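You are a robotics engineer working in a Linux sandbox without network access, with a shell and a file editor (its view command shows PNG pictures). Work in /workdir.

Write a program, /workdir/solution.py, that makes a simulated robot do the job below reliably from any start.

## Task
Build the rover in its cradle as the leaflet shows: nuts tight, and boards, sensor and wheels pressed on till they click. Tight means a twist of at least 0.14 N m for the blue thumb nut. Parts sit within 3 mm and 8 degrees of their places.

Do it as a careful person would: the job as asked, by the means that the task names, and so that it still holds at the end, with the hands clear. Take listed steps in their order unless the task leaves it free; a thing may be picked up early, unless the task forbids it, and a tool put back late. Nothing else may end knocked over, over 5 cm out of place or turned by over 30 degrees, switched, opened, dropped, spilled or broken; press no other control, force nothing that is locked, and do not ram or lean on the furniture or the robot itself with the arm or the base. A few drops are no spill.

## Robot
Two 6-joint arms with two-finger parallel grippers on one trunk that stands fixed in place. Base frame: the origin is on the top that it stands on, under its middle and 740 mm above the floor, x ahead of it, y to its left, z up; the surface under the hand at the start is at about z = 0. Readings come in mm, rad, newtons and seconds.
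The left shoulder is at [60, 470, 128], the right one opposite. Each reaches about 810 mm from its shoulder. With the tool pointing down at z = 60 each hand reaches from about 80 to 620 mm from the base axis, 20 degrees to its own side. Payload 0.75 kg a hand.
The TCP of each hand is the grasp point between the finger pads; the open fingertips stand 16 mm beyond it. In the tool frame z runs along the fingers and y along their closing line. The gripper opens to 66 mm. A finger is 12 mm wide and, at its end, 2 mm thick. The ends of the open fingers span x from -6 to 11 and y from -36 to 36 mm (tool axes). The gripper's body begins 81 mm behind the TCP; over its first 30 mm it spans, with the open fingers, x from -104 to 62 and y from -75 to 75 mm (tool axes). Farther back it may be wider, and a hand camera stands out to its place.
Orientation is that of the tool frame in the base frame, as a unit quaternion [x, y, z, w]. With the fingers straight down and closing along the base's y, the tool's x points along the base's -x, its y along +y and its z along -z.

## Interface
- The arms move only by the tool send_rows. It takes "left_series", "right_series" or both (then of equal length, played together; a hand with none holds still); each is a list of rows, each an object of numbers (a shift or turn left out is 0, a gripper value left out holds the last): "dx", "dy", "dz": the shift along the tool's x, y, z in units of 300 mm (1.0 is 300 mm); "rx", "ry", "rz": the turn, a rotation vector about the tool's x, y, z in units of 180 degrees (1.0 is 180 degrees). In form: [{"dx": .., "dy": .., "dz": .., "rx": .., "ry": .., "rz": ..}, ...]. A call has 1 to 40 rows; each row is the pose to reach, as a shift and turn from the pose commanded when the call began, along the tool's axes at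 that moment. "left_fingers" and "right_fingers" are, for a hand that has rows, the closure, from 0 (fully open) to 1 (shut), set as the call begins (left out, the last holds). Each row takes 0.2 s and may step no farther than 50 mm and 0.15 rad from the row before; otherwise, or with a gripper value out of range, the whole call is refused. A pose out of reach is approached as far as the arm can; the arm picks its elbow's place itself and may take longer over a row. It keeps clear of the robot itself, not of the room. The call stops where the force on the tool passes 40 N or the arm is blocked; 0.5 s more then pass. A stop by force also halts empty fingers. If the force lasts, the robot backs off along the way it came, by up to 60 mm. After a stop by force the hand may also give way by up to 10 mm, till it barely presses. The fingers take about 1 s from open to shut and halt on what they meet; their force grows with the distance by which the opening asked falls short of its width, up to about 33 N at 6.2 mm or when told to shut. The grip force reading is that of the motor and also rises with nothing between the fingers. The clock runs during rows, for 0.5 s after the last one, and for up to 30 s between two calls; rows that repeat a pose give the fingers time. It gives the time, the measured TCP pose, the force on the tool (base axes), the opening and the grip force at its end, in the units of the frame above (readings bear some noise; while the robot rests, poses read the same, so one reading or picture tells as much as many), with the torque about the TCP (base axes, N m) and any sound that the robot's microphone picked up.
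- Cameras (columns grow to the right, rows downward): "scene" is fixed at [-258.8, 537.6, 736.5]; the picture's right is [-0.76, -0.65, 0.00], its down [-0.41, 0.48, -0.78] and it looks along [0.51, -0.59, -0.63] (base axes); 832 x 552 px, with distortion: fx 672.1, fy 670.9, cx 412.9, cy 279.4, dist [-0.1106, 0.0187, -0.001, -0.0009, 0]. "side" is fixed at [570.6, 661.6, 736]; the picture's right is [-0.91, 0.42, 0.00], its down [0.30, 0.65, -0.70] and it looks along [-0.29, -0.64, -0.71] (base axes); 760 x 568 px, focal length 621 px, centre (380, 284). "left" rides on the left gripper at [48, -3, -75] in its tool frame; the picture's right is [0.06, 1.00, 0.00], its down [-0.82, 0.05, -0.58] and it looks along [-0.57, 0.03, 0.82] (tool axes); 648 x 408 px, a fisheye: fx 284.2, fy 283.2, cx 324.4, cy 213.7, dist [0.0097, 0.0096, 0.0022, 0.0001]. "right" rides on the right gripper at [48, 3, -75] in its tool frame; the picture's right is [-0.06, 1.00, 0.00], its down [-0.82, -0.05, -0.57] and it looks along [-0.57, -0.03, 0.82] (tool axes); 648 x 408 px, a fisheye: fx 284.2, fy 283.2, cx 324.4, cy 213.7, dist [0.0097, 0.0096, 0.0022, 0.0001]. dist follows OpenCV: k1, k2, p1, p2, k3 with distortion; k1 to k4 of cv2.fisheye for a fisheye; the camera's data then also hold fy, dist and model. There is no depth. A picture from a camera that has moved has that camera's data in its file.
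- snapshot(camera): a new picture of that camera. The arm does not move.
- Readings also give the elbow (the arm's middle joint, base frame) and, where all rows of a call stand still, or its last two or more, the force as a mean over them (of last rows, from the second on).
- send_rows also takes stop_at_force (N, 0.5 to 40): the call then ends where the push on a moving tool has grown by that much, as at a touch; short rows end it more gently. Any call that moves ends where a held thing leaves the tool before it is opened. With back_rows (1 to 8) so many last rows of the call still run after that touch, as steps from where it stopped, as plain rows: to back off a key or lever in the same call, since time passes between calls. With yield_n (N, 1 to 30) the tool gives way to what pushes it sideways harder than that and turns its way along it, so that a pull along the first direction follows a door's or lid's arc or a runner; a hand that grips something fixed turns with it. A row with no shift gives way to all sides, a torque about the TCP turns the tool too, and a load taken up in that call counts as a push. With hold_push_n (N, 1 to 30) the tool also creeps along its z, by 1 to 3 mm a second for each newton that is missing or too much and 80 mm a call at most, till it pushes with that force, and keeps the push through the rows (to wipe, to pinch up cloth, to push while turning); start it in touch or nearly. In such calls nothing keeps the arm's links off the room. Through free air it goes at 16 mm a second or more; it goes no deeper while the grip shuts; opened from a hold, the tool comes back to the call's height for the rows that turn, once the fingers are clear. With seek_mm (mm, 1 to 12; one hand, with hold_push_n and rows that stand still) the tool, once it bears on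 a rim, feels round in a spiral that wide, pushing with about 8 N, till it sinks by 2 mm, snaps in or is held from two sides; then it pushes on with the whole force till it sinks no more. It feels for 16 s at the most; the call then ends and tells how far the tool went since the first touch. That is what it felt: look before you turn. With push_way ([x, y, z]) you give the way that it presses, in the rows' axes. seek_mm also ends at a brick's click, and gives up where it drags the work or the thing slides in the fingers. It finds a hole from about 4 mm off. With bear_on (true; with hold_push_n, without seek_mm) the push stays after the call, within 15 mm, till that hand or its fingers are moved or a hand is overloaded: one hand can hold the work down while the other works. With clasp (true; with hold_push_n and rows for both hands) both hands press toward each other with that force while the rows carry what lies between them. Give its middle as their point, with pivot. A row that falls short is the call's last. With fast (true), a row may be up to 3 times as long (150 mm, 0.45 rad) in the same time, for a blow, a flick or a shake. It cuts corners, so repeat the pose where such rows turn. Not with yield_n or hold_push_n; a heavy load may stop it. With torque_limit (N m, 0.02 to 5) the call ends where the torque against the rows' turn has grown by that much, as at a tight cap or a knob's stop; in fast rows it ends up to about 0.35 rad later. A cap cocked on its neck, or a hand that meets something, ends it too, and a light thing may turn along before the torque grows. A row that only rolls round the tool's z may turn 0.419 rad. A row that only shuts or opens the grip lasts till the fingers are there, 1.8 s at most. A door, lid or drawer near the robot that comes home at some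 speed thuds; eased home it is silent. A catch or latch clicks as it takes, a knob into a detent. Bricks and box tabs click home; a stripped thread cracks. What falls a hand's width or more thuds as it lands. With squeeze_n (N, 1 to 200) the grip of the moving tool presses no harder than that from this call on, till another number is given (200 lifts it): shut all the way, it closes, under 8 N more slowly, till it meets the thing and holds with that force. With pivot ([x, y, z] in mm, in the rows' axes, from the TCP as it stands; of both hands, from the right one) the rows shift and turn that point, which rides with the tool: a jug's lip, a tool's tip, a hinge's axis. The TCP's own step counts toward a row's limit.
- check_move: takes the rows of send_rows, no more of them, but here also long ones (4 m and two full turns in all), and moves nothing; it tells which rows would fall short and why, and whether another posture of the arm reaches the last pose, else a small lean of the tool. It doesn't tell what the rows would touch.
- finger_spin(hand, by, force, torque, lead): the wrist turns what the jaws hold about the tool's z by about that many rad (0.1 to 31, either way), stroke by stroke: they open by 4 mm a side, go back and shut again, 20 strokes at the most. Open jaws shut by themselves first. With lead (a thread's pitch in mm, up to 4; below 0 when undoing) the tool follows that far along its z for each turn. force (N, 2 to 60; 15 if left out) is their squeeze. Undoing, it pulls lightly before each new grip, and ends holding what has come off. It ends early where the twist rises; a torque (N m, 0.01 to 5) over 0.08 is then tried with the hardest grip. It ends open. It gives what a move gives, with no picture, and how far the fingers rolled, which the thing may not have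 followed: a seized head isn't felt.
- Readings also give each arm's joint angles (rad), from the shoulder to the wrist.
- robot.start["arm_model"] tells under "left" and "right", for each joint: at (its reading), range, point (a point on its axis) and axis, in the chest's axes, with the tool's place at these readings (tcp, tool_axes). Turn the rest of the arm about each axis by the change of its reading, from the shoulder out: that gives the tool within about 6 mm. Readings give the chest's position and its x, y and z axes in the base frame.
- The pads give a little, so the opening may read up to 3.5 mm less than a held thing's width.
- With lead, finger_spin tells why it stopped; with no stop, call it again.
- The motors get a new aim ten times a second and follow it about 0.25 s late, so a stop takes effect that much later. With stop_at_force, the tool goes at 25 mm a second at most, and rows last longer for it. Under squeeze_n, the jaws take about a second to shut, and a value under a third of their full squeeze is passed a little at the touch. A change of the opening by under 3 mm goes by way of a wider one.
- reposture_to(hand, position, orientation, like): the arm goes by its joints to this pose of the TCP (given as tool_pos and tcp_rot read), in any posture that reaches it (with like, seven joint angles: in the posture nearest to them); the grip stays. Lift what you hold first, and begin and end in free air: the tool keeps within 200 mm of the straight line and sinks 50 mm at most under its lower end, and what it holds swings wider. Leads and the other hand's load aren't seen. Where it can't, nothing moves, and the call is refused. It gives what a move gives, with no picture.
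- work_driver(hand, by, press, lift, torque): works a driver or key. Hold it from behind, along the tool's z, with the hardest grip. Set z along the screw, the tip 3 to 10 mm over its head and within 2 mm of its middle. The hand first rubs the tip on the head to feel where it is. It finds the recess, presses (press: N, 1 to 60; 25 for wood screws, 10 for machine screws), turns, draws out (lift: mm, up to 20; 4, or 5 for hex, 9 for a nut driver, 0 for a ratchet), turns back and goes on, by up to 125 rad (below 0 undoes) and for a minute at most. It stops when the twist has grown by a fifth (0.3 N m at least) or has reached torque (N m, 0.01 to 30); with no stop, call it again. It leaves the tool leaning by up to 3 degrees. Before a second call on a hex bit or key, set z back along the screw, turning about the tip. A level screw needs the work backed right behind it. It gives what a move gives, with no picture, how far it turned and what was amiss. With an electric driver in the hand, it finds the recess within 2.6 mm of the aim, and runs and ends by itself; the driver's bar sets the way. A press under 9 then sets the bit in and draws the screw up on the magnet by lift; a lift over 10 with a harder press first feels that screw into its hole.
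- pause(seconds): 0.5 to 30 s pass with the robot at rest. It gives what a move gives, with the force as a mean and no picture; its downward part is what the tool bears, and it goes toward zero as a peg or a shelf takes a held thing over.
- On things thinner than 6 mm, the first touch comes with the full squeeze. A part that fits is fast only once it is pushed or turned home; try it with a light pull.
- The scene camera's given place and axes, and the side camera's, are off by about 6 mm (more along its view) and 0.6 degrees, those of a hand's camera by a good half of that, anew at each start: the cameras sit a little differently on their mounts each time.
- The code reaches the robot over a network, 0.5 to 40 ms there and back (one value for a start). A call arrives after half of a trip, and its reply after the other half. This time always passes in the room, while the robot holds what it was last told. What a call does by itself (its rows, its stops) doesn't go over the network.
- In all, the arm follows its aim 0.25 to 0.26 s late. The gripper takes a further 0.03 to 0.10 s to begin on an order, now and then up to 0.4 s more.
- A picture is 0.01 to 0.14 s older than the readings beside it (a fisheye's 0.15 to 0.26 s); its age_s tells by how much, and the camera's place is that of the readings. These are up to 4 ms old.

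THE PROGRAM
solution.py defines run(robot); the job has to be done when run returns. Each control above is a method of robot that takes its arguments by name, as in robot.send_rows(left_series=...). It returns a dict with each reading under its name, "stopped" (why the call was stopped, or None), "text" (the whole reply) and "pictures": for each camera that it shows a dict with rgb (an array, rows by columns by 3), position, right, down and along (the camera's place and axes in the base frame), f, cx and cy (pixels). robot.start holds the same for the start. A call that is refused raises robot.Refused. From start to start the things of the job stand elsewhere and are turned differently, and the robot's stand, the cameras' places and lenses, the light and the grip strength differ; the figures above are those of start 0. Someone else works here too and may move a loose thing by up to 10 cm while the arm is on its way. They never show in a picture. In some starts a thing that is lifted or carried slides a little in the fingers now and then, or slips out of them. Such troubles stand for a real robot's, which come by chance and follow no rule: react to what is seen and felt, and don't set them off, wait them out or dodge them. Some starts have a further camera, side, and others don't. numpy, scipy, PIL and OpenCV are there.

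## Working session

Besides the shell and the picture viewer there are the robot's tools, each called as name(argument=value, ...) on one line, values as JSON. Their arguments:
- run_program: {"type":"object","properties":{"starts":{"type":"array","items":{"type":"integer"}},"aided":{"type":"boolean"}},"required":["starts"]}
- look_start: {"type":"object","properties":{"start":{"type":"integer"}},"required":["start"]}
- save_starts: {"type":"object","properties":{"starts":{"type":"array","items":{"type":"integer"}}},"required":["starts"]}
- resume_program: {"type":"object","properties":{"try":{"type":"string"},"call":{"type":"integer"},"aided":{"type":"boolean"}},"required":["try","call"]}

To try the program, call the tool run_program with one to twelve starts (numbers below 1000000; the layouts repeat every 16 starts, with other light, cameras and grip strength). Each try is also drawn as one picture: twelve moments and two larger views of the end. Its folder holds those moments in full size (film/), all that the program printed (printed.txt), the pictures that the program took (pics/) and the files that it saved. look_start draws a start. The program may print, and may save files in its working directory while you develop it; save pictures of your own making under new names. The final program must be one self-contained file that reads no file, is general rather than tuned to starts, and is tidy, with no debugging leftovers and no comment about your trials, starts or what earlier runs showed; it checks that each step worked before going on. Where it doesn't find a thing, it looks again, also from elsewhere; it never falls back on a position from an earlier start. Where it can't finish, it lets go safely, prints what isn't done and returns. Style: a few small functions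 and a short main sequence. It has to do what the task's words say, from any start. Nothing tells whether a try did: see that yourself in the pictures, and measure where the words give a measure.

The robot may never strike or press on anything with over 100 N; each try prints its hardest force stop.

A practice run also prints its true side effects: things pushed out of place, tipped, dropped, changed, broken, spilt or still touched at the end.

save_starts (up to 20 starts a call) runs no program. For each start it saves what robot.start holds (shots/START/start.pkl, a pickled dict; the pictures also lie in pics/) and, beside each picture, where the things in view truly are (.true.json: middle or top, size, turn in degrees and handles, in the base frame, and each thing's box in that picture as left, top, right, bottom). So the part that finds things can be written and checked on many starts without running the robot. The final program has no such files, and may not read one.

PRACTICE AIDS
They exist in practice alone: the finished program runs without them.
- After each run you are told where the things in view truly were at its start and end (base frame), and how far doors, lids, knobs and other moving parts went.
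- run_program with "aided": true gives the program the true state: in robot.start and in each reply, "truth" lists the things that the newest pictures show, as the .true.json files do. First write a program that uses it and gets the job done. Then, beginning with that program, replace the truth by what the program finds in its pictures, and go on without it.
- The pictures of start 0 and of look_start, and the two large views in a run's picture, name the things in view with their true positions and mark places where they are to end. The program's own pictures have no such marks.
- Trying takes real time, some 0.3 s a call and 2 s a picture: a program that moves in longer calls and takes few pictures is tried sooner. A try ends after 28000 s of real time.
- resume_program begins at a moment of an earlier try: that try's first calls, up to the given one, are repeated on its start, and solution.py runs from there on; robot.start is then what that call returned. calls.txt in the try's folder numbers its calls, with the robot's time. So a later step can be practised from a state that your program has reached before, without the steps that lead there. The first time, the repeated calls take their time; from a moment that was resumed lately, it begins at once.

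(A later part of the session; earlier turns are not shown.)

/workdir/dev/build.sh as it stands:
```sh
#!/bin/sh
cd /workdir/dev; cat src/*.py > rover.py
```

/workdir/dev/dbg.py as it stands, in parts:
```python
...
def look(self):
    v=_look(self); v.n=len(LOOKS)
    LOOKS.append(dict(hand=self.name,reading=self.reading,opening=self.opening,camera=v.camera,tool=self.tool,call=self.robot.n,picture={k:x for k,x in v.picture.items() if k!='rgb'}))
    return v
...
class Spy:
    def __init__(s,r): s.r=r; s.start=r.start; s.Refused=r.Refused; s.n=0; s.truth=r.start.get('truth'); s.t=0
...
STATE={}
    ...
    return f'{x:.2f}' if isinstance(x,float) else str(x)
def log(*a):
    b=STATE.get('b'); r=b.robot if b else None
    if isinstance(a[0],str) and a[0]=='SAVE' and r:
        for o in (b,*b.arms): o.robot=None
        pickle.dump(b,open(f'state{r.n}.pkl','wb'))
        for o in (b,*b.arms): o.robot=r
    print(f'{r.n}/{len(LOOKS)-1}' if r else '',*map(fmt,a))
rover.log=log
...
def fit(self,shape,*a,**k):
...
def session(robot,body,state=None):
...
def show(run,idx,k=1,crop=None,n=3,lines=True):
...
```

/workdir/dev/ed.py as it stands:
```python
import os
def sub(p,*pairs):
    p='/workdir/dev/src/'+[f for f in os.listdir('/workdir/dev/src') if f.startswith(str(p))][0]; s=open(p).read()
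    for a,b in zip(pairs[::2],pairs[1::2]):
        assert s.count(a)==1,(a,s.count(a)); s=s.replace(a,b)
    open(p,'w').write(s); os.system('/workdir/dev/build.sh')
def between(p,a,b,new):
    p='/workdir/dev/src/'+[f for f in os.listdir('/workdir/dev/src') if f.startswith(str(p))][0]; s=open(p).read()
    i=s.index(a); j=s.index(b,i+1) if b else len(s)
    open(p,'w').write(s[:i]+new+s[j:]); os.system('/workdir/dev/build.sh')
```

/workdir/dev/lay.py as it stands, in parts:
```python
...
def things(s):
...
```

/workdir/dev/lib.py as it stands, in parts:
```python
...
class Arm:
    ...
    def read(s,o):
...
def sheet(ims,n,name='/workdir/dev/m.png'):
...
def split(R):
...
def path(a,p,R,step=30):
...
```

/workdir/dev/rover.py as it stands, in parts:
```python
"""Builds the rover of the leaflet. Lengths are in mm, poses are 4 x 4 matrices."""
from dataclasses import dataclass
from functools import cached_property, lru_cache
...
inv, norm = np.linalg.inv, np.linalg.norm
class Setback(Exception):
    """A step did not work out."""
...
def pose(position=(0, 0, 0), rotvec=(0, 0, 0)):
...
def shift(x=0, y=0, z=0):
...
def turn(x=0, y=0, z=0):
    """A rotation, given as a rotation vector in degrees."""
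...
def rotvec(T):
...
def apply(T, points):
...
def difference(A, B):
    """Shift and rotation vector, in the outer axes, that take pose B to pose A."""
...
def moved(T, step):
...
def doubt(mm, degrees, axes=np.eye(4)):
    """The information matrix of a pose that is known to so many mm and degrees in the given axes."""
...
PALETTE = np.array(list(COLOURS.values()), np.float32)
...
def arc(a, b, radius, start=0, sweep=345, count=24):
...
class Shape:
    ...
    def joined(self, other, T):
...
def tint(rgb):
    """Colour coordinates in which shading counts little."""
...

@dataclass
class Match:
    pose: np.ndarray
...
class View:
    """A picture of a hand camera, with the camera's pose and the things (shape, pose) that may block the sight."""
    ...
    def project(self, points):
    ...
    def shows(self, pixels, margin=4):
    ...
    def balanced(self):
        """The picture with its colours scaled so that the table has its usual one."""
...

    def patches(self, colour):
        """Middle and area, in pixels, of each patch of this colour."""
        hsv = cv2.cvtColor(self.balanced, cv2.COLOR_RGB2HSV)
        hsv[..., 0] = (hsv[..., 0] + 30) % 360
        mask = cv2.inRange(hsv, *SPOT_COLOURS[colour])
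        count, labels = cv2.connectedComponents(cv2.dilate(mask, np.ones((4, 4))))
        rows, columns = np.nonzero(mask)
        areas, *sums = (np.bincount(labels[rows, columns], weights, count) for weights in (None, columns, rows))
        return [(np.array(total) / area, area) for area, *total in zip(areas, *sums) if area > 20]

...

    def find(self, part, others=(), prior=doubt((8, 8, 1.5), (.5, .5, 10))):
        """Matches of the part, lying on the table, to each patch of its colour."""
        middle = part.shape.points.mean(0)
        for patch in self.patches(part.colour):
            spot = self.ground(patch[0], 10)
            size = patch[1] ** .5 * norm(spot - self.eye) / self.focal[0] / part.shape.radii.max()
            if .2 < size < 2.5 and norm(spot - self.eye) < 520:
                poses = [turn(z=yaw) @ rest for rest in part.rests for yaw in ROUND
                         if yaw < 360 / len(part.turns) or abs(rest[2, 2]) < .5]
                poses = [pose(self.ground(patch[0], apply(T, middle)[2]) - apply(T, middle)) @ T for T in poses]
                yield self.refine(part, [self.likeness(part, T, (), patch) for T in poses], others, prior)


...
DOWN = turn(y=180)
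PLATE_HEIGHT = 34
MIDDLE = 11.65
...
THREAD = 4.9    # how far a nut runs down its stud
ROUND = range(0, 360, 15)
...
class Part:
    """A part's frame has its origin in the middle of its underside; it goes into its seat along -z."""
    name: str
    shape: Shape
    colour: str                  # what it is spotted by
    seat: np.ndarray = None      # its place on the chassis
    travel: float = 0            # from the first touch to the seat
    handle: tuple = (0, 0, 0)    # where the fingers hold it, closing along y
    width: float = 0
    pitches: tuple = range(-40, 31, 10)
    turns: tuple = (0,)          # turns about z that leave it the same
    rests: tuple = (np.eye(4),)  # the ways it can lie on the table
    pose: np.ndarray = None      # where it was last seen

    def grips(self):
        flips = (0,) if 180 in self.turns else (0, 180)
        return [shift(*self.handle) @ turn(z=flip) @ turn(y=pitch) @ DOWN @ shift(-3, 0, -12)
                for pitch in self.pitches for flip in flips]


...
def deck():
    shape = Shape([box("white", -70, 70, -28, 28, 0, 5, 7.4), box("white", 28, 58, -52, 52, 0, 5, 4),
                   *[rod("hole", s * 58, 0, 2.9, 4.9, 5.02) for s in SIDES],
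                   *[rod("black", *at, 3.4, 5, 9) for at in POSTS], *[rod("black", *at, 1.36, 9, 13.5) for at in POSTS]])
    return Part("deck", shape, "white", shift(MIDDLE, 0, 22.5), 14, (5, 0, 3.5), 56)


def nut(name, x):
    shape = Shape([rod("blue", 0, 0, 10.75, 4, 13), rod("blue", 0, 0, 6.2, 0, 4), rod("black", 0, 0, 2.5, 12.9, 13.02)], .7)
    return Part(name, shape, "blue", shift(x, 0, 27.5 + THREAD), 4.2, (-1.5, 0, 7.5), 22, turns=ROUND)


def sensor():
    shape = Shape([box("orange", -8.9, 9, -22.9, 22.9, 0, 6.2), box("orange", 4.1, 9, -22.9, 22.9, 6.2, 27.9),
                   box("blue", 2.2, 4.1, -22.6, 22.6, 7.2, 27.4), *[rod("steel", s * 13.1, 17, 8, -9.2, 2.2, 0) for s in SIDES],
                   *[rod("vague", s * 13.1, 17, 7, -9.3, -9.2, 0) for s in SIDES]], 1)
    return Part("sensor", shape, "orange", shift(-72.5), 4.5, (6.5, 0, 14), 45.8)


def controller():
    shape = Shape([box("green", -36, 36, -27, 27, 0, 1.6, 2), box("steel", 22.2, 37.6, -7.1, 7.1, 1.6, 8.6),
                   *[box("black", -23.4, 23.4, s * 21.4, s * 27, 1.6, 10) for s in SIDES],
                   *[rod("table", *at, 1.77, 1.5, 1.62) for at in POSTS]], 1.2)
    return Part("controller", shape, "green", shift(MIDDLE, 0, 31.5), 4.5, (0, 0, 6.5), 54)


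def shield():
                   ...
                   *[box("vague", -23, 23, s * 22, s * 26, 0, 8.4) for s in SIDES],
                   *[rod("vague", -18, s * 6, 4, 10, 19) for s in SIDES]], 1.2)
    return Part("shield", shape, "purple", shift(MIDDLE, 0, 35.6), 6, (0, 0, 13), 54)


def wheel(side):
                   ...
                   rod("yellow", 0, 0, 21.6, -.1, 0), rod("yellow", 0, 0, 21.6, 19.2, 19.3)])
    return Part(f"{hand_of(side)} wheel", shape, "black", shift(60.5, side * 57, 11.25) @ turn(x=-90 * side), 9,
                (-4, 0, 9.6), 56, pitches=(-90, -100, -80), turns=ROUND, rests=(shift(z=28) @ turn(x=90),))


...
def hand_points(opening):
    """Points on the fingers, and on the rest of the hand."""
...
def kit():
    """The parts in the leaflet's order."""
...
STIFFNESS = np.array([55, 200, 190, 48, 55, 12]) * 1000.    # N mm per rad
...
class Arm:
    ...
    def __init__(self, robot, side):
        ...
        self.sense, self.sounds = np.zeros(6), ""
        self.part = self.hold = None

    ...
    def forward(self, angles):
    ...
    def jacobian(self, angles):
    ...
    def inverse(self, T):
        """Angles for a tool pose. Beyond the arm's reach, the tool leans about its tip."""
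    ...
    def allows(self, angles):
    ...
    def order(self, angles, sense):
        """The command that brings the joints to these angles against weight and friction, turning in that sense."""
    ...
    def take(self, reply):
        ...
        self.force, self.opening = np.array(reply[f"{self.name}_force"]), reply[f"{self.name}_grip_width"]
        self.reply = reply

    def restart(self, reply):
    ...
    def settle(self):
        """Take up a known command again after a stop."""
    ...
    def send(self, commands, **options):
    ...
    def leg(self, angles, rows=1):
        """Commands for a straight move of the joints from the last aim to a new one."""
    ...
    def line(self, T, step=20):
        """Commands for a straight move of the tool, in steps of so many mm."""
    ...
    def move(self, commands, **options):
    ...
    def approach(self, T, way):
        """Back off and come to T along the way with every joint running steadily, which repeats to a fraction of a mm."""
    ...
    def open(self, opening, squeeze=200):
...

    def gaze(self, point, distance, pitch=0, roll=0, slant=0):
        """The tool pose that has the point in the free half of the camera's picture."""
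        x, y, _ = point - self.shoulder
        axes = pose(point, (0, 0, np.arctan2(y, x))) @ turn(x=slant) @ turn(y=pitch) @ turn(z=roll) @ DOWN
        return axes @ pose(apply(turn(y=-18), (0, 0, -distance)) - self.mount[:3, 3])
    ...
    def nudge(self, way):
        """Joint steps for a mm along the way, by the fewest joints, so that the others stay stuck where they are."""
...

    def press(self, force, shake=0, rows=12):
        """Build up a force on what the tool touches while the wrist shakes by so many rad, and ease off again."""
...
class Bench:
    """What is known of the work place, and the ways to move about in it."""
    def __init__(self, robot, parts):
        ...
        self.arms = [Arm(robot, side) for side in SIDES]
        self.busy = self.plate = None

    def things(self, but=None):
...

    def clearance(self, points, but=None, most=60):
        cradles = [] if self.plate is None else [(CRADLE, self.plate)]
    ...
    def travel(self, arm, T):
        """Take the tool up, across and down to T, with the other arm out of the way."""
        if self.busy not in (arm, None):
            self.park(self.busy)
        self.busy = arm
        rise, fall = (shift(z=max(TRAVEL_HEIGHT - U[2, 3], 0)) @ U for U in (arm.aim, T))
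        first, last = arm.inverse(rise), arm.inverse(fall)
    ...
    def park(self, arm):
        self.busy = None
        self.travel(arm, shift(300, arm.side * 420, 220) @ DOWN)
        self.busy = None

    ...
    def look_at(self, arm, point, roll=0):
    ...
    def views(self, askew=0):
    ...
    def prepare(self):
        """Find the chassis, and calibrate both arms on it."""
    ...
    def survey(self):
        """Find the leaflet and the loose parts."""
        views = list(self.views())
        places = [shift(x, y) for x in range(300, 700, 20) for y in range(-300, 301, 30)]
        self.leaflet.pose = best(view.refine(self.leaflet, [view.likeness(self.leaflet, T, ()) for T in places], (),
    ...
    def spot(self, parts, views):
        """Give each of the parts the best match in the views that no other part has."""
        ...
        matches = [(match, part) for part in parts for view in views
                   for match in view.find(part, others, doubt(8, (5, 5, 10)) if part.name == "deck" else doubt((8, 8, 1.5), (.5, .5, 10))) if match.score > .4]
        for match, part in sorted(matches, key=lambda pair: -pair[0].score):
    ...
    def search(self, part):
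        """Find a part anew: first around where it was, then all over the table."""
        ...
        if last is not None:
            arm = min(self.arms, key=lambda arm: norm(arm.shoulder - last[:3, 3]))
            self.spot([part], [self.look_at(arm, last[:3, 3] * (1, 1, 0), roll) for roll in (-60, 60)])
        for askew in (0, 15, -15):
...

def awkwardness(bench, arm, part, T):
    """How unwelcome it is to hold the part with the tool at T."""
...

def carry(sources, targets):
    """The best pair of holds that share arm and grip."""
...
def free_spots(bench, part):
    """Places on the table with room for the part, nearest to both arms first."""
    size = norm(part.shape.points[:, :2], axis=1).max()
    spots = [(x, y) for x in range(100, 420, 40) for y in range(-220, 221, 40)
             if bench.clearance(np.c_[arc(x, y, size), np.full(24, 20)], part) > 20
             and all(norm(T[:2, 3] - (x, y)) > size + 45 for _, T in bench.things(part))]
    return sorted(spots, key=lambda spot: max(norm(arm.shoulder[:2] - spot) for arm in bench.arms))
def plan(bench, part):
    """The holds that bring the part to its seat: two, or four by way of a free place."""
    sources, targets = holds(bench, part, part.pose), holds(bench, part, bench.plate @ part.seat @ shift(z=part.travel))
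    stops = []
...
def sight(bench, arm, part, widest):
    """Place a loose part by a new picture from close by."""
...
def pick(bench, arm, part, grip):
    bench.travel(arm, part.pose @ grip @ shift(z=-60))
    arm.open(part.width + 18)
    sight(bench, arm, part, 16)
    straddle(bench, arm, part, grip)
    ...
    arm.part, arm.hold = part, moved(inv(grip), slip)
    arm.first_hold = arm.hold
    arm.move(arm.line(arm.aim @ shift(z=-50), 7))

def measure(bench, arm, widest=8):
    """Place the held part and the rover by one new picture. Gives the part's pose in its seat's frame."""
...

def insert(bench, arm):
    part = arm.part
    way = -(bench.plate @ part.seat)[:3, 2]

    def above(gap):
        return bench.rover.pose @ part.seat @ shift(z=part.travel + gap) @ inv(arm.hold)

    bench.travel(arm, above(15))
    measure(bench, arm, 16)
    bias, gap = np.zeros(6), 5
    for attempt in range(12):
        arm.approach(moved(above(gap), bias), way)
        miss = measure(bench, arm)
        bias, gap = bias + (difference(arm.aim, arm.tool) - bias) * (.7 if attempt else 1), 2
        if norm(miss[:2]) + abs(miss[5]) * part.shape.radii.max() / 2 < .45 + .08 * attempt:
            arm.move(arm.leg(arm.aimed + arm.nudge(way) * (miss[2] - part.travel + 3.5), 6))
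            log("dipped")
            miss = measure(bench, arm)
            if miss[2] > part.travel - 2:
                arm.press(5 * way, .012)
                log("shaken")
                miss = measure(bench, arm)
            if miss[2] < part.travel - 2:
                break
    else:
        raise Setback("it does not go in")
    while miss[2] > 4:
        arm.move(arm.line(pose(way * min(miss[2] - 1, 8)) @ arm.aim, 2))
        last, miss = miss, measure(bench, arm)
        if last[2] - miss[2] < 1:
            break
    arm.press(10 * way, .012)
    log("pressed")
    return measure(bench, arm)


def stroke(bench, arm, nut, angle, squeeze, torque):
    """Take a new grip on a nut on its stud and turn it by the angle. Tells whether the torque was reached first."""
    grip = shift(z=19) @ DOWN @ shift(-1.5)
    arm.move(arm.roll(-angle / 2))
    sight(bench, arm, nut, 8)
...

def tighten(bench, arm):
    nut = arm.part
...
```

```bash
cd /workdir
cd dev; python3 lay.py | grep -A1 -E "^rover deck"; python3 - <<'E'
from ed import *
sub(3,'''    pose: np.ndarray = None      # where it was last seen
''','''    tilt: float = .5             # how many degrees it may be off those
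    fastening: str = ""
    crown: tuple = None          # where a fingertip presses it home, if the grip must not
    pose: np.ndarray = None      # where it was last seen
''',
'14, (5, 0, 3.5), 56)','14, (5, 0, 3.5), 56, tilt=5)',
'(-1.5, 0, 7.5), 22, turns=ROUND)','(-1.5, 0, 7.5), 22, turns=ROUND, fastening="thread")',
'4.5, (6.5, 0, 14), 45.8)','4.5, (2.5, 0, 20), 45.8, fastening="click")',
'4.5, (0, 0, 6.5), 54)','4.5, (0, 0, 6.5), 54, fastening="click")',
'6, (0, 0, 13), 54)','6, (0, 0, 13), 54, fastening="click", crown=(-1, 0, 10))',
'''shift(60.5, side * 57, 11.25) @ turn(x=-90 * side), 9,
                (-4, 0, 9.6), 56, pitches=(-90, -100, -80), turns=ROUND, rests=(shift(z=28) @ turn(x=90),))''',
'''shift(60.5, side * 59.2, 11.25) @ turn(x=-90 * side), 7,
                (4, 0, 9.6), 56, pitches=(-90, -100, -80), turns=ROUND, rests=(shift(z=28) @ turn(x=90),), fastening="click")''')
sub(2,'''    def patches(self, colour):''','''    def bare(self, points):
        """Whether the picture shows plain table at all of the points."""
        pixels = self.project(points).astype(int)
        return self.shows(pixels).all() and abs(tint(self.balanced[pixels[:, 1], pixels[:, 0]]) - tint(PALETTE[0]))[:, :2].max() < .09

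    def patches(self, colour):''',
'def find(self, part, others=(), prior=doubt((8, 8, 1.5), (.5, .5, 10))):','def find(self, part, others, prior):')
sub(4,'''        self.reply = reply
''','''        self.reply, self.sounds = reply, self.sounds + (reply.get("heard") or "")
''')
between(4,'    def press(self','','''    def load(self, force):
        """How far the joints must be told beyond where they are to bear on something with this force."""
        return self.jacobian(self.aimed)[:3].T @ force / STIFFNESS

    def ease(self):
        self.aimed, self.sense = self.reading + self.offsets, np.zeros(6)
        self.move([])

    def press(self, force, shake=.012, rows=12):
        """Build up a force on what the tool touches while the wrist shakes by so many rad, and ease off again."""
        load = self.load(force)
        firm = self.order(self.reading + self.offsets, np.clip(load / .01, -1, 1))
        self.send([firm + load * min(1, 1.5 * k / rows) + shake * np.array([0, 0, 0, np.cos(k), np.sin(k), 2 * np.sin(.6 * k)])
                   for k in range(1, rows + 1)] + [firm + load])
        self.ease()

    def click(self, way):
        """Push along the way, harder and harder, until something is heard."""
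        for _ in range(12):
            if not self.sounds:
                self.send([self.command + self.load(more * way) for more in (.6, 1.2, 1.8, 1.8)])
        self.ease()


''')
sub(5,'''        self.busy = self.plate = None
''','''        self.busy, self.plate, self.overview = None, None, []
''',
'''        if self.busy not in (arm, None):
            self.park(self.busy)
        self.busy = arm
''','''        if self.busy not in (arm, None):
            self.park(self.busy)
        self.busy = arm
''',
'''        self.busy = None
        self.travel(arm, shift(300, arm.side * 420, 220) @ DOWN)
''','''        self.travel(arm, shift(300, arm.side * 420, 220) @ DOWN)
''',
'''        views = list(self.views())
        places''','''        self.overview = views = list(self.views())
        places''',
'''doubt(8, (5, 5, 10)) if part.name == "deck" else doubt((8, 8, 1.5), (.5, .5, 10))) if match.score > .4]''',
'''doubt((8, 8, 1 + part.tilt), (part.tilt, part.tilt, 10)))
                   if match.score > .4]''',
'''            arm = min(self.arms, key=lambda arm: norm(arm.shoulder - last[:3, 3]))
            self.spot([part], [self.look_at(arm, last''','''            self.spot([part], [self.look_at(self.nearest(last), last''',
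'''    def clearance(self''','''    def nearest(self, T):
        return min(self.arms, key=lambda arm: norm(arm.shoulder - T[:3, 3]))

    def clearance(self''')
between(6,'def awkwardness','def carry','''def awkwardness(bench, arm, part, T, slack):
    """How unwelcome it is to hold the part with the tool at T, and to open the fingers by the slack there."""
    raised = shift(z=part.travel) @ T
    angles = arm.inverse(raised)
    lean = np.degrees(norm(difference(arm.forward(angles), raised)[3:]))
    slant = np.degrees(np.arccos(np.clip(-T[2, 2], -1, 1)))
    if lean > 3 or slant > 52 or not arm.allows(angles) or not arm.allows(arm.inverse(T)):
        return np.inf
    (shut, body), (spread, _) = (hand_points(min(round(part.width) + more, 66)) for more in (0, slack))
    near = bench.clearance(apply(T, np.vstack([shut, spread])), part, 12)
    far = min(bench.clearance(apply(shift(z=lift) @ T, body), part, 40) for lift in (0, 60, 120))
    if near < -1 or far < 5:
        return np.inf
    return (slant / 12) ** 2 + 2 * lean + 30 / (near + 2) + 80 / far + .5 / angles[2] + (angles[5] / 2.8) ** 8


def holds(bench, part, T, slack=WIDE):
    """For each arm and grip, the holds at all poses of the part that are like T."""
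    likes = [T @ turn(z=angle) for angle in part.turns]
    return [[Hold(arm, grip, like, awkwardness(bench, arm, part, like @ grip, slack)) for like in likes]
            for arm, grip in product(bench.arms, part.grips())]


''')
sub(6,'''@dataclass
class Hold''','''WIDE, NARROW = 16, 6    # how much the fingers open to take a part, and to leave it


@dataclass
class Hold''',
'''             if bench.clearance(np.c_[arc(x, y, size), np.full(24, 20)], part) > 20
             and all(norm(T[:2, 3] - (x, y)) > size + 45 for _, T in bench.things(part))]''',
'''             if bench.clearance(disc + (x, y, 20), part) > 15 and any(view.bare(disc + (x, y, 0)) for view in bench.overview)]''',
'''    size = norm(part.shape.points[:, :2], axis=1).max()
''','''    size = norm(part.shape.points[:, :2], axis=1).max() + 20
    disc = np.vstack([np.c_[arc(0, 0, radius), np.zeros(24)] for radius in np.arange(size, 0, -8)])
''',
'bench.plate @ part.seat @ shift(z=part.travel))','bench.plate @ part.seat, NARROW)',
'''    sources, targets = holds''','''    for arm in bench.arms:
        arm.open(part.width + WIDE)
    sources, targets = holds''')
sub(7,'''    arm.open(part.width + 18)
''','')
between(7,'def insert','def stroke','''def insert(bench, arm):
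    """Line the held part up before its seat by sight, and start it in."""
    part = arm.part
    way = -(bench.plate @ part.seat)[:3, 2]

    def before(gap):
        return bench.rover.pose @ part.seat @ shift(z=part.travel + gap) @ inv(arm.hold)

    bench.travel(arm, before(15))
    measure(bench, arm, 16)
    bias, gap, arm.sounds = np.zeros(6), 5, ""
    for attempt in range(14):
        arm.approach(moved(before(gap), bias), way)
        miss = measure(bench, arm)
        bias, gap = bias + (difference(arm.aim, arm.tool) - bias) * max(1 / (1 + attempt / 2), .4), 2
        if norm(miss[:2]) + abs(miss[5]) * part.shape.radii.max() / 2 / len(part.turns) < .5 + .08 * attempt:
            arm.move(arm.leg(arm.aimed + arm.nudge(way) * (miss[2] - part.travel + 3.5), 6))
            log("dipped")
            miss = measure(bench, arm)
            if miss[2] > part.travel - 2:
                arm.press(4 * way)
                log("shaken")
                miss = measure(bench, arm)
            if miss[2] < part.travel - 2:
                return way, miss[2]
    raise Setback("it does not go in")


def lower(bench, arm, way, rest):
    """Slide a part the rest of the way into its seat, shaking it where it sticks."""
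    for _ in range(10):
        if rest > 4:
            arm.move(arm.line(pose(way * min(rest - 1, 8)) @ arm.aim, 2))
        last, rest = rest, measure(bench, arm)[2] if rest > 4 else rest
        if rest > last - 1 or rest < 4:
            arm.press(8 * way)
            log("pressed")
            rest = measure(bench, arm)[2]
            if rest < 1.3:
                return
    raise Setback("it does not go all the way in")


''')
between(7,'def tighten','','''def tighten(bench, nut):
    arm = bench.nearest(nut.pose)
    bench.travel(arm, arm.facing(nut.pose[:3, 3]) @ shift(z=50) @ DOWN)
    arm.open(nut.width + 11)
    if not any(stroke(bench, arm, nut, 5.4, 20, .12) for _ in range(14)):
        raise Setback("it does not run down")
    if not any(stroke(bench, arm, nut, 1.2, 200, torque) for torque in (.28, .24, .2)):
        raise Setback("it does not come tight")
    arm.rise(35)


def release(arm):
    arm.open(arm.part.width + NARROW)
    arm.part = None
    arm.rise(35)


def thumb(bench, arm, part):
    """Press on a part with the shut fingertips until it clicks."""
    arm.open(0)
    sight(bench, arm, part, 8)
    arm.approach(pose(apply(part.pose, part.crown) + 3 * Z - apply(arm.tool, FINGERTIP)) @ arm.aim, -Z)
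    arm.click(-Z)
    arm.rise(35)


def set_down(bench, arm, T):
    bench.travel(arm, shift(z=15) @ T @ inv(arm.hold))
    arm.move(arm.line(shift(z=(T - arm.tool @ arm.hold)[2, 3] - 4) @ arm.aim, 2))
    arm.ease()
    arm.part.pose = arm.tool @ arm.hold
    release(arm)


def fetch(bench, part):
    """Get the part into a hand that can bring it to its seat, and give that arm."""
    for _ in range(4):
        source, target, *further = plan(bench, part)
        log(part.name, source.arm.name, source.cost, target.cost, len(further), source.pose[:3, 3], rotvec(source.grip @ DOWN) * 57.3)
        part.pose = source.pose
        pick(bench, source.arm, part, source.grip)
        if not further:
            part.seat = inv(bench.plate) @ target.pose
            return source.arm
        set_down(bench, source.arm, target.pose)
    raise Setback("no arm gets a hold that suits its place")


def confirm(bench, part):
    """See that a part sits in its place, and count it to the rover from now on."""
    arm, place = bench.busy, part.seat @ shift(z=-THREAD * (part.fastening == "thread"))
    arm.open(66)
    view = arm.look()
    rover = view.fit(bench.rover.shape.joined(part.shape, place), bench.rover.pose, doubt(2, .3), (), 8)
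    match = view.fit(part.shape, rover.pose @ place, doubt(2, 1), bench.things(part), 8)
    miss = difference(match.pose, rover.pose @ place)
    log("placed", miss, match.score, rover.score)
    if match.score < .45 or norm(miss[:3]) > 2.5 or norm(miss[3:]) > .1:
        raise Setback("it does not sit in its place")
    bench.loose.remove(part)
    bench.rover.shape = bench.rover.shape.joined(part.shape, place)


def mount(bench, part):
    arm = fetch(bench, part)
    log("SAVE")
    way, rest = insert(bench, arm)
    if part.fastening != "click":
        lower(bench, arm, way, rest)
    elif not part.crown:
        arm.click(way)
    release(arm)
    if part.crown and not arm.sounds:
        thumb(bench, arm, part)
    if part.fastening == "click" and "snap" not in arm.sounds:
        raise Setback("it did not click")
    if part.fastening == "thread":
        tighten(bench, part)
    confirm(bench, part)
    log("SAVE")


def let_go(bench):
    """Get the working hand free and clear, laying down what it holds."""
    arm = bench.busy
    if arm:
        arm.settle()
        if arm.part and arm.opening > arm.part.width - 5:
            set_down(bench, arm, arm.origin)
        else:
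            arm.part = None
            arm.open(arm.opening + NARROW)
            arm.rise(35)


def persist(bench, part):
    """Mount a part, looking for it anew after each setback."""
    for attempt in range(5):
        try:
            if attempt or part.pose is None:
                let_go(bench)
                bench.search(part)
            return mount(bench, part)
        except (Setback, bench.robot.Refused) as setback:
            print(f"The {part.name}: {setback}.")
            log("SETBACK")
    raise Setback(f"the {part.name} could not be mounted")


def run(robot):
    bench = Bench(robot, kit())
    log("BENCH", bench)
    try:
        bench.prepare()
        bench.survey()
        log("SAVE")
        for part in list(bench.loose):
            persist(bench, part)
        print("The rover is built.")
    except (Setback, robot.Refused) as setback:
        print(f"Gave up: {setback}. Not done: {', '.join(part.name for part in bench.loose)}.")
    with suppress(Setback, robot.Refused):
        let_go(bench)
        bench.park(bench.busy or bench.arms[0])
''')
sub(1,'from dataclasses','from contextlib import suppress\nfrom dataclasses')
sub(3,'PLATE_HEIGHT = 34','FINGERTIP = (3.4, 0, 16.4)\nPLATE_HEIGHT = 34')
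sub(4,'''    def gaze(self''','''    def rise(self, height):
        self.move(self.line(shift(z=height) @ self.aim, 6))

    def facing(self, point):
        """Upright axes at the point, with x leading away from the shoulder."""
        x, y, _ = point - self.shoulder
        return pose(point, (0, 0, np.arctan2(y, x)))

    def gaze(self''',
'''        x, y, _ = point - self.shoulder
        axes = pose(point, (0, 0, np.arctan2(y, x))) @ turn''','''        axes = self.facing(point) @ turn''')
E
cd /workdir; python3 - <<'E'
s=open('dev/dbg.py').read()
s=s.replace("""    b=STATE.get('b'); r=b.robot if b else None
""","""    if a[0]=='BENCH': STATE['b']=a[1]; return
    b=STATE.get('b'); r=b.robot if b else None
    if a[0]=='SETBACK' and r.truth: print('   truth',[(t['name'][-8:],*map(int,t['centre']),t['tilt']) for t in r.truth])
""").replace("if isinstance(a[0],str) and a[0]=='SAVE' and r:","if a[0] in ('SAVE','SETBACK') and r:").replace("""def log(*a):
""","""def log(*a):
    if not isinstance(a[0],str): a=('',*a)
""").replace("picture={k:x","truth=self.robot.truth,picture={k:x").replace("""*map(fmt,a))""","""*map(fmt,a),*([f't={r.t:.0f}'] if a[0]=='SAVE' else []))""")
s+='''
def _getstate(v): return dict(picture=v.picture,camera=v.camera,blinds=v.blinds)
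def _setstate(v,d): v.__init__(d['picture'],d['camera'],d['blinds'])
View.__getstate__=_getstate; View.__setstate__=_setstate
def whole(robot): session(robot,lambda b: rover.run(b.robot))
def onward(robot,state,first=None):
    def body(b):
        if first: first(b)
        for p in list(b.loose): persist(b,p)
    session(robot,body,state)
'''
open('dev/dbg.py','w').write(s)
E
cat > solution.py <<'E'
import sys; sys.path.insert(0,'/workdir/dev')
from dbg import *
def run(robot): whole(robot)
E
df -h /workdir | tail -1; du -sh runs
```

```text
rover deck {(104.0, 140.0, 14.0)} {'yaw', 'size', 'name', 'box', 'centre', 'tilt', 'foot_top_z'}
  0:489,297,12 y-171 t7; 1:382,359,10 y-126 t3; 2:427,375,15 y-12 t8; 3:400,319,19 y-81 t10; 4:466,271,17 y-136 t7; 5:403,287,16 y66 t8; 6:320,379,17 y50 t8; 7:330,371,13 y-36 t6; 8:353,237,20 y-174 t10; 9:469,296,16 y-19 t8; 10:271,341,15 y-27 t8; 11:222,399,15 y150 t7; 12:464,383,13 y158 t5; 13:475,341,15 y-13 t6; 14:285,306,7 y18 t0; 15:246,236,14 y104 t6
/dev/vda        252G  2.6G   79G   4% /
1.2G	runs
```

```bash
cd /workdir/dev; python3 - <<'E'
from ed import *
sub(7,'''    arm.first_hold = arm.hold
''','''    arm.first_hold, arm.origin = arm.hold, part.pose
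''','''            set_down(bench, arm, arm.origin)
''','''            arm.move(arm.line(pose(15 * (bench.plate @ arm.part.seat)[:3, 2]) @ arm.aim, 3))
            set_down(bench, arm, arm.origin)
''')
sub(4,'self.part = self.hold = None','self.part = self.hold = self.first_hold = self.origin = None')
E
python3 -c "import dbg"; cat > rep.sh <<'E'
#!/bin/sh
# short report of a batch
for d in /workdir/runs/$1_start*; do echo "== $(basename $d) placed $(grep -c placed $d/log.txt) $(grep SAVE $d/log.txt | tail -1 | cut -d' ' -f3) $(tail -1 $d/log.txt)"; grep -E "^The |^Gave|Error|  ! " $d/log.txt | grep -vE "'heard': 'snap'}|torque" | cut -c1-${2:-150} | uniq -c | head -${3:-8}; done
E
chmod +x rep.sh
```

```text
(no output)
```

run_program(starts=[0,1,2,10,11,15], aided=true)

```text
start 0: the program ran to its end; ended at 815 s after 498 calls; force stops 0; side effects: none; picture: runs/038_start0/film.png
truly, at the start (base frame, mm): gear motor middle [257.0, 181.0, 11.0], turned 155.0 degrees; spacer sleeve middle [252.0, 122.0, 11.0], turned -116.0 degrees; gear motor middle [246.0, -209.0, 11.0], turned -27.0 degrees; spacer sleeve middle [195.0, 13.0, 11.0], turned 32.0 degrees; battery pack middle [138.0, 156.0, 9.0], turned 18.0 degrees; rover deck middle [489.0, 297.0, 12.0], turned -171.0 degrees; rover wheel middle [390.0, 135.0, 27.0], turned 0.0 degrees; blue thumb nut middle [430.0, -403.0, 7.0], turned -14.0 degrees; rover wheel middle [390.0, -255.0, 27.0], turned 0.0 degrees; blue thumb nut middle [512.0, -75.0, 7.0], turned -144.0 degrees; rover controller board middle [472.0, -173.0, 5.0], turned -146.0 degrees; motor shield middle [493.0, -333.0, 10.0], turned 145.0 degrees; distance sensor middle [418.0, 40.0, 14.0], turned -140.0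 degrees; rover chassis middle [339.0, -60.0, 45.0], turned -90.0 degrees; rover leaflet middle [649.0, -95.0, 133.0], turned -90.0 degrees
truly, at the end (base frame, mm): gear motor middle [377.0, -11.0, 45.0], turned 176.0 degrees; spacer sleeve middle [407.0, -60.0, 45.0], turned -131.0 degrees; gear motor middle [376.0, -110.0, 45.0], turned 3.0 degrees; spacer sleeve middle [292.0, -59.0, 45.0], turned -31.0 degrees; battery pack middle [349.0, -59.0, 43.0], turned -90.0 degrees; rover deck middle [576.0, 185.0, 7.0], turned 115.0 degrees; rover wheel middle [390.0, 135.0, 27.0], turned 0.0 degrees; blue thumb nut middle [430.0, -403.0, 7.0], turned -14.0 degrees; rover wheel middle [390.0, -255.0, 27.0], turned 0.0 degrees; blue thumb nut middle [512.0, -75.0, 7.0], turned -144.0 degrees; rover controller board middle [472.0, -173.0, 5.0], turned -146.0 degrees; motor shield middle [493.0, -333.0, 10.0], turned 145.0 degrees; distance sensor middle [418.0, 40.0, 14.0], turned -140.0 degrees; rover chassis middle [338.0, -60.0, 45.0], turned -90.0 degrees

start 1: the program ran to its end; ended at 419 s after 215 calls; force stops 0; side effects: none; picture: runs/038_start1/film.png
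truly, at the start (base frame, mm): gear motor middle [172.0, 85.0, 11.0], turned -145.0 degrees; spacer sleeve middle [196.0, -79.0, 11.0], turned -45.0 degrees; gear motor middle [157.0, -192.0, 11.0], turned 9.0 degrees; spacer sleeve middle [483.0, 79.0, 11.0], turned -44.0 degrees; battery pack middle [91.0, 8.0, 9.0], turned 155.0 degrees; rover deck middle [382.0, 359.0, 10.0], turned -126.0 degrees; rover wheel middle [390.0, 185.0, 27.0], turned 0.0 degrees; blue thumb nut middle [580.0, -146.0, 7.0], turned -177.0 degrees; rover wheel middle [390.0, -205.0, 27.0], turned 0.0 degrees; blue thumb nut middle [416.0, 89.0, 7.0], turned -123.0 degrees; rover controller board middle [183.0, -296.0, 5.0], turned 17.0 degrees; motor shield middle [400.0, -117.0, 10.0], turned -163.0 degrees; distance sensor middle [459.0, 165.0, 14.0], turned 106.0 degrees; rover chassis middle [339.0, -10.0, 45.0], turned -90.0 degrees; rover leaflet middle [656.0, 113.0, 133.0], turned -90.0 degrees
truly, at the end (base frame, mm): gear motor middle [375.0, 39.0, 48.0], turned 0.0 degrees; spacer sleeve middle [196.0, -79.0, 11.0], turned -45.0 degrees; gear motor middle [374.0, -60.0, 48.0], turned 180.0 degrees; spacer sleeve middle [483.0, 79.0, 11.0], turned -44.0 degrees; battery pack middle [91.0, 8.0, 9.0], turned 155.0 degrees; rover deck middle [382.0, 359.0, 10.0], turned -126.0 degrees; rover wheel middle [390.0, 185.0, 27.0], turned 0.0 degrees; blue thumb nut middle [580.0, -146.0, 7.0], turned -177.0 degrees; rover wheel middle [390.0, -205.0, 27.0], turned 0.0 degrees; blue thumb nut middle [416.0, 89.0, 7.0], turned -123.0 degrees; rover controller board middle [183.0, -296.0, 5.0], turned 17.0 degrees; motor shield middle [400.0, -117.0, 10.0], turned -163.0 degrees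; distance sensor middle [459.0, 165.0, 14.0], turned 106.0 degrees

start 2: the program ran to its end; ended at 1151 s after 645 calls; force stops 0; side effects: none; picture: runs/038_start2/film.png
truly, at the start (base frame, mm): gear motor middle [227.0, 213.0, 11.0], turned 166.0 degrees; spacer sleeve middle [190.0, -80.0, 11.0], turned 69.0 degrees; gear motor middle [97.0, -38.0, 11.0], turned 24.0 degrees; spacer sleeve middle [57.0, 114.0, 11.0], turned 89.0 degrees; battery pack middle [232.0, 344.0, 9.0], turned 87.0 degrees; rover deck middle [427.0, 375.0, 15.0], turned -12.0 degrees; rover wheel middle [340.0, 235.0, 27.0], turned 0.0 degrees; blue thumb nut middle [124.0, -257.0, 7.0], turned 73.0 degrees; rover wheel middle [340.0, -155.0, 27.0], turned 0.0 degrees; blue thumb nut middle [416.0, -154.0, 7.0], turned 26.0 degrees; rover controller board middle [180.0, -169.0, 5.0], turned 160.0 degrees; motor shield middle [373.0, -301.0, 10.0], turned 95.0 degrees; distance sensor middle [400.0, -63.0, 14.0], turned -59.0 degrees; rover chassis middle [288.0, 40.0, 45.0], turned -90.0 degrees; rover leaflet middle [606.0, 46.0, 133.0], turned -89.0 degrees
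truly, at the end (base frame, mm): gear motor middle [328.0, 90.0, 45.0], turned 175.0 degrees; spacer sleeve middle [242.0, 40.0, 45.0], turned -166.0 degrees; gear motor middle [328.0, -9.0, 45.0], turned 5.0 degrees; spacer sleeve middle [54.0, 106.0, 11.0], turned 95.0 degrees; battery pack middle [300.0, 41.0, 43.0], turned 90.0 degrees; rover deck middle [427.0, 375.0, 15.0], turned -12.0 degrees; rover wheel middle [340.0, 235.0, 27.0], turned 0.0 degrees; blue thumb nut middle [124.0, -257.0, 7.0], turned 73.0 degrees; rover wheel middle [340.0, -155.0, 27.0], turned 0.0 degrees; blue thumb nut middle [416.0, -154.0, 7.0], turned 26.0 degrees; rover controller board middle [180.0, -169.0, 5.0], turned 160.0 degrees; motor shield middle [373.0, -301.0, 10.0], turned 95.0 degrees; distance sensor middle [400.0, -63.0, 14.0], turned -59.0 degrees; rover chassis middle [289.0, 40.0, 45.0], turned -90.0 degrees

start 10: the program ran to its end; ended at 1045 s after 557 calls; force stops 0; side effects: none; picture: runs/038_start10/film.png
truly, at the start (base frame, mm): gear motor middle [154.0, 191.0, 11.0], turned -172.0 degrees; spacer sleeve middle [324.0, -43.0, 11.0], turned 175.0 degrees; gear motor middle [29.0, -201.0, 11.0], turned -10.0 degrees; spacer sleeve middle [39.0, 239.0, 11.0], turned 104.0 degrees; battery pack middle [-12.0, 108.0, 9.0], turned 17.0 degrees; rover deck middle [271.0, 341.0, 15.0], turned -27.0 degrees; rover wheel middle [240.0, 185.0, 27.0], turned 0.0 degrees; blue thumb nut middle [328.0, 140.0, 7.0], turned -57.0 degrees; rover wheel middle [240.0, -205.0, 27.0], turned 0.0 degrees; blue thumb nut middle [201.0, 136.0, 7.0], turned 162.0 degrees; rover controller board middle [15.0, -321.0, 5.0], turned -23.0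 degrees; motor shield middle [145.0, -290.0, 10.0], turned -81.0 degrees; distance sensor middle [312.0, -332.0, 14.0], turned -127.0 degrees; rover chassis middle [189.0, -10.0, 45.0], turned -90.0 degrees; rover leaflet middle [478.0, 35.0, 133.0], turned -86.0 degrees
truly, at the end (base frame, mm): gear motor middle [228.0, 39.0, 45.0], turned 175.0 degrees; spacer sleeve middle [142.0, -9.0, 45.0], turned -64.0 degrees; gear motor middle [227.0, -60.0, 45.0], turned 4.0 degrees; spacer sleeve middle [39.0, 239.0, 11.0], turned 104.0 degrees; battery pack middle [200.0, -9.0, 43.0], turned 90.0 degrees; rover deck middle [271.0, 341.0, 15.0], turned -27.0 degrees; rover wheel middle [240.0, 185.0, 27.0], turned 0.0 degrees; blue thumb nut middle [301.0, 150.0, 7.0], turned -90.0 degrees; rover wheel middle [240.0, -205.0, 27.0], turned 0.0 degrees; blue thumb nut middle [201.0, 136.0, 7.0], turned 162.0 degrees; rover controller board middle [15.0, -321.0, 5.0], turned -23.0 degrees; motor shield middle [145.0, -290.0, 10.0], turned -81.0 degrees; distance sensor middle [312.0, -332.0, 14.0], turned -127.0 degrees; rover leaflet middle [419.0, -132.0, 133.0], turned -80.0 degrees

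start 11: the program ran to its end; ended at 339 s after 217 calls; force stops 0; side effects: none; picture: runs/038_start11/film.png
truly, at the start (base frame, mm): gear motor middle [77.0, 247.0, 11.0], turned 166.0 degrees; spacer sleeve middle [20.0, 170.0, 11.0], turned 71.0 degrees; gear motor middle [49.0, -83.0, 11.0], turned -6.0 degrees; spacer sleeve middle [348.0, 171.0, 11.0], turned 27.0 degrees; battery pack middle [31.0, 310.0, 9.0], turned 79.0 degrees; rover deck middle [222.0, 399.0, 15.0], turned 150.0 degrees; rover wheel middle [240.0, 235.0, 27.0], turned 0.0 degrees; blue thumb nut middle [259.0, 137.0, 7.0], turned 112.0 degrees; rover wheel middle [240.0, -155.0, 27.0], turned 0.0 degrees; blue thumb nut middle [269.0, -204.0, 7.0], turned 11.0 degrees; rover controller board middle [-53.0, -254.0, 5.0], turned 28.0 degrees; motor shield middle [283.0, -335.0, 10.0], turned 32.0 degrees; distance sensor middle [297.0, -78.0, 14.0], turned -129.0 degrees; rover leaflet middle [495.0, -11.0, 133.0], turned -91.0 degrees; rover chassis middle [188.0, 40.0, 45.0], turned -90.0 degrees
truly, at the end (base frame, mm): gear motor middle [227.0, 90.0, 45.0], turned 176.0 degrees; spacer sleeve middle [20.0, 170.0, 11.0], turned 71.0 degrees; gear motor middle [226.0, -9.0, 48.0], turned -180.0 degrees; spacer sleeve middle [348.0, 171.0, 11.0], turned 27.0 degrees; battery pack middle [31.0, 310.0, 9.0], turned 79.0 degrees; rover deck middle [222.0, 399.0, 15.0], turned 150.0 degrees; rover wheel middle [240.0, 235.0, 27.0], turned 0.0 degrees; blue thumb nut middle [259.0, 137.0, 7.0], turned 112.0 degrees; rover wheel middle [240.0, -155.0, 27.0], turned 0.0 degrees; blue thumb nut middle [269.0, -204.0, 7.0], turned 11.0 degrees; rover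 controller board middle [-53.0, -254.0, 5.0], turned 28.0 degrees; motor shield middle [283.0, -335.0, 10.0], turned 32.0 degrees; distance sensor middle [297.0, -78.0, 14.0], turned -129.0 degrees; rover chassis middle [188.0, 41.0, 45.0], turned -90.0 degrees

start 15: the program ran to its end; ended at 1049 s after 594 calls; force stops 0; side effects: none; picture: runs/038_start15/film.png
truly, at the start (base frame, mm): gear motor middle [106.0, 37.0, 11.0], turned -154.0 degrees; spacer sleeve middle [243.0, 72.0, 11.0], turned 37.0 degrees; gear motor middle [156.0, -156.0, 11.0], turned 9.0 degrees; spacer sleeve middle [342.0, 46.0, 11.0], turned -82.0 degrees; battery pack middle [453.0, -17.0, 9.0], turned 153.0 degrees; rover deck middle [246.0, 236.0, 14.0], turned 104.0 degrees; rover wheel middle [340.0, 135.0, 27.0], turned 0.0 degrees; blue thumb nut middle [155.0, -348.0, 7.0], turned 139.0 degrees; rover wheel middle [340.0, -255.0, 27.0], turned 0.0 degrees; blue thumb nut middle [499.0, -343.0, 7.0], turned 169.0 degrees; rover controller board middle [243.0, -277.0, 5.0], turned -139.0 degrees; motor shield middle [309.0, -461.0, 10.0], turned 179.0 degrees; distance sensor middle [413.0, -297.0, 14.0], turned 121.0 degrees; rover chassis middle [289.0, -60.0, 45.0], turned -90.0 degrees; rover leaflet middle [615.0, 34.0, 133.0], turned -91.0 degrees
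truly, at the end (base frame, mm): gear motor middle [322.0, -10.0, 48.0], turned 0.0 degrees; spacer sleeve middle [243.0, -60.0, 45.0], turned 45.0 degrees; gear motor middle [322.0, -109.0, 48.0], turned 180.0 degrees; spacer sleeve middle [358.0, -60.0, 45.0], turned -4.0 degrees; battery pack middle [301.0, -59.0, 43.0], turned -90.0 degrees; rover deck middle [252.0, 233.0, 14.0], turned 103.0 degrees; rover wheel middle [340.0, 135.0, 27.0], turned 0.0 degrees; blue thumb nut middle [155.0, -348.0, 7.0], turned 139.0 degrees; rover wheel middle [340.0, -255.0, 27.0], turned 0.0 degrees; blue thumb nut middle [499.0, -343.0, 7.0], turned 169.0 degrees; rover controller board middle [243.0, -277.0, 5.0], turned -139.0 degrees; motor shield middle [309.0, -461.0, 10.0], turned 179.0 degrees; distance sensor middle [413.0, -297.0, 14.0], turned 121.0 degrees; rover chassis middle [289.0, -60.0, 45.0], turned -90.0 degrees
```

```bash
/workdir/dev/rep.sh 038
```

```text
== 038_start0 placed 5 t=733 real 644 cpu 62
      3 The deck: the rover is not where it was.
      1   ! 459 send_rows {'stopped': 'stopped in row 16 (left hand): the held thing left the tool; the commanded pose is now the measured one'}
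      1 The deck: the left arm was stopped.
      1 The deck: no arm can bring it to its place.
      1 Gave up: the deck could not be mounted. Not done: deck, front nut, rear nut, sensor, controller, shield, right wheel, left wheel.
== 038_start1 placed 2 t=238 real 329 cpu 60
      1 The left motor: it does not sit in its place.
      4 The left motor: no arm can bring it to its place.
      1 Gave up: the left motor could not be mounted. Not done: left motor, battery, front sleeve, rear sleeve, deck, front nut, rear nut, sensor, controller,
== 038_start10 placed 4 t=348 real 775 cpu 56
      1 The front sleeve: it does not sit in its place.
      4 The front sleeve: it is nowhere to be seen.
      1 Gave up: the front sleeve could not be mounted. Not done: front sleeve, rear sleeve, deck, front nut, rear nut, sensor, controller, shield, right whee
== 038_start11 placed 2 t=256 real 276 cpu 40
      5 The battery: no arm can bring it to its place.
      1 Gave up: the battery could not be mounted. Not done: battery, front sleeve, rear sleeve, deck, front nut, rear nut, sensor, controller, shield, right 
== 038_start15 placed 5 t=1000 real 981 cpu 76
      2 The deck: it does not go all the way in.
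      3 The deck: the rover is not where it was.
      1 Gave up: the deck could not be mounted. Not done: deck, front nut, rear nut, sensor, controller, shield, right wheel, left wheel.
== 038_start2 placed 4 t=1028 real 1049 cpu 77
      1 The front sleeve: it does not sit in its place.
      1 The front sleeve: it is nowhere to be seen.
      3 The front sleeve: it does not go all the way in.
      1 Gave up: the front sleeve could not be mounted. Not done: front sleeve, rear sleeve, deck, front nut, rear nut, sensor, controller, shield, right whee
```

```bash
cd /workdir; grep -v " pick " runs/038_start1/log.txt | head -48 | cut -c1-135; cd dev;  python3 -c "
from dbg import *
import re
ims=[]
for r in ('038_start1','038_start15','038_start11'):
    idx=[int(l.split()[0].split('/')[1]) for l in open(f'../runs/{r}/log.txt') if ' placed' in l][:2]
    show(r,idx,1.3,(330,220),1); ims.append(cv2.imread('m.png')[...,::-1])
sheet(ims,3)"
```

```text
73/33 SAVE t=146
77/33 right motor right 5.09 8.45 0 [156.1 -183.6 -3.0] [0.0 -0.0 0.0]
84/35 closed [0.8 0.5 0.6 -0.0 -0.0 -0.3] 17.60
85/35 SAVE t=181
87/36 miss [2.9 -1.3 21.8 0.9 -1.6 0.2] 0.72 0.95 [-0.8 0.0 1.0 -0.8 -1.6 -0.2] [-0.8 -0.8 1.0]
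89/37 miss [2.0 -1.0 10.3 -0.1 -0.2 -0.2] 0.76 0.94 [-0.7 -0.1 0.9 -0.6 -1.6 -0.2] [2.1 2.9 1.2]
91/38 miss [-1.2 1.2 9.5 0.5 1.6 0.0] 0.68 0.95 [-0.1 0.1 -0.0 -1.1 -0.2 -0.2] [-0.1 -0.5 -0.7]
93/39 miss [-0.4 -1.2 7.6 -0.6 -1.2 0.2] 0.68 0.94 [-0.8 -0.2 0.9 -0.6 -1.6 -0.3] [2.3 2.1 0.9]
95/40 miss [-0.8 -1.3 8.9 -0.1 0.5 -0.1] 0.64 0.95 [-0.6 -0.1 0.7 -0.6 -1.2 -0.2] [-5.0 -8.1 -1.2]
97/41 miss [-1.3 0.9 10.2 0.4 0.9 -0.3] 0.71 0.96 [-0.1 0.2 0.0 -1.1 -0.2 -0.1] [-1.7 -2.4 0.2]
99/42 miss [-0.5 -0.3 7.0 -0.3 -1.5 0.5] 0.66 0.94 [-0.8 -0.1 1.0 -0.9 -1.8 -0.3] [1.4 0.8 0.6]
100/42 dipped
101/43 miss [-0.1 -1.2 2.9 -1.4 -1.4 0.7] 0.70 0.95 [-1.0 -0.3 1.3 -0.2 -2.0 -0.3] [-4.8 -6.3 0.6]
103/43 pressed
104/44 miss [-1.4 -0.7 -0.4 -1.2 2.7 0.6] 0.78 0.92 [-0.3 -0.3 1.1 -0.5 1.9 -0.2] [3.6 3.8 2.1]
108/45 placed [-2.4 -0.3 0.4 -0.1 3.2 0.6] 0.80 0.82
108/45 SAVE t=217
122/45 left motor right 6.24 12.05 0 [181.2 76.7 -3.0] [0.0 -10.0 0.0]
130/48 closed [1.8 -1.5 1.5 0.0 -0.8 -0.1] 17.60
131/48 SAVE t=238
133/49 miss [-0.1 -2.4 21.7 0.1 0.3 -0.5] 0.66 0.73 [0.2 0.1 -0.9 -0.7 -0.0 0.5] [-7.3 -14.4 -2.4]
135/50 miss [-0.1 -1.7 12.4 -0.1 -0.2 -0.3] 0.66 0.77 [-0.1 0.1 -0.6 -0.7 -0.4 0.5] [-2.8 -5.7 -2.9]
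137/51 miss [1.4 2.3 5.0 0.1 -1.0 0.1] 0.62 0.73 [-0.7 0.2 0.3 -0.6 -1.3 0.6] [8.7 15.2 1.8]
139/52 miss [-0.1 -0.3 4.9 -0.2 0.3 0.3] 0.63 0.77 [-0.6 -0.1 0.1 -0.5 -1.1 0.3] [8.9 16.6 0.5]
140/52 dipped
141/53 miss [-0.7 -0.6 3.1 -0.7 -0.0 0.4] 0.64 0.76 [-0.8 -0.2 0.4 -0.3 -1.6 0.2] [3.5 5.1 1.1]
143/53 pressed
144/54 miss [-1.5 -0.6 0.7 -0.7 4.2 0.2] 0.63 0.76 [-0.2 -0.3 0.2 -0.4 2.5 -0.0] [-6.6 -12.5 -2.0]
148/55 placed [-2.9 -0.1 1.0 0.1 3.9 0.4] 0.80 0.68
The left motor: it does not sit in its place.
   truth [('ar motor', 375, 39, 48, 90), ('r sleeve', 196, -79, 11, 0), ('ar motor', 374, -60, 48, 90), ('r sleeve', 483, 79, 11, 0), (
148/55 SETBACK
The left motor: no arm can bring it to its place.
   truth [('ar motor', 375, 39, 48, 90), ('r sleeve', 196, -79, 11, 0), ('ar motor', 374, -60, 48, 90), ('r sleeve', 483, 79, 11, 0), (
184/69 SETBACK
The left motor: no arm can bring it to its place.
   truth [('ar motor', 375, 39, 48, 90), ('r sleeve', 196, -79, 11, 0), ('ar motor', 374, -60, 48, 90), ('r sleeve', 483, 79, 11, 0), (
193/71 SETBACK
The left motor: no arm can bring it to its place.
   truth [('ar motor', 375, 39, 48, 90), ('r sleeve', 196, -79, 11, 0), ('ar motor', 374, -60, 48, 90), ('r sleeve', 483, 79, 11, 0), (
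202/73 SETBACK
The left motor: no arm can bring it to its place.
   truth [('ar motor', 375, 39, 48, 90), ('r sleeve', 196, -79, 11, 0), ('ar motor', 374, -60, 48, 90), ('r sleeve', 483, 79, 11, 0), (
211/75 SETBACK
Gave up: the left motor could not be mounted. Not done: left motor, battery, front sleeve, rear sleeve, deck, front nut, rear nut, sens
real 329 cpu 60
```

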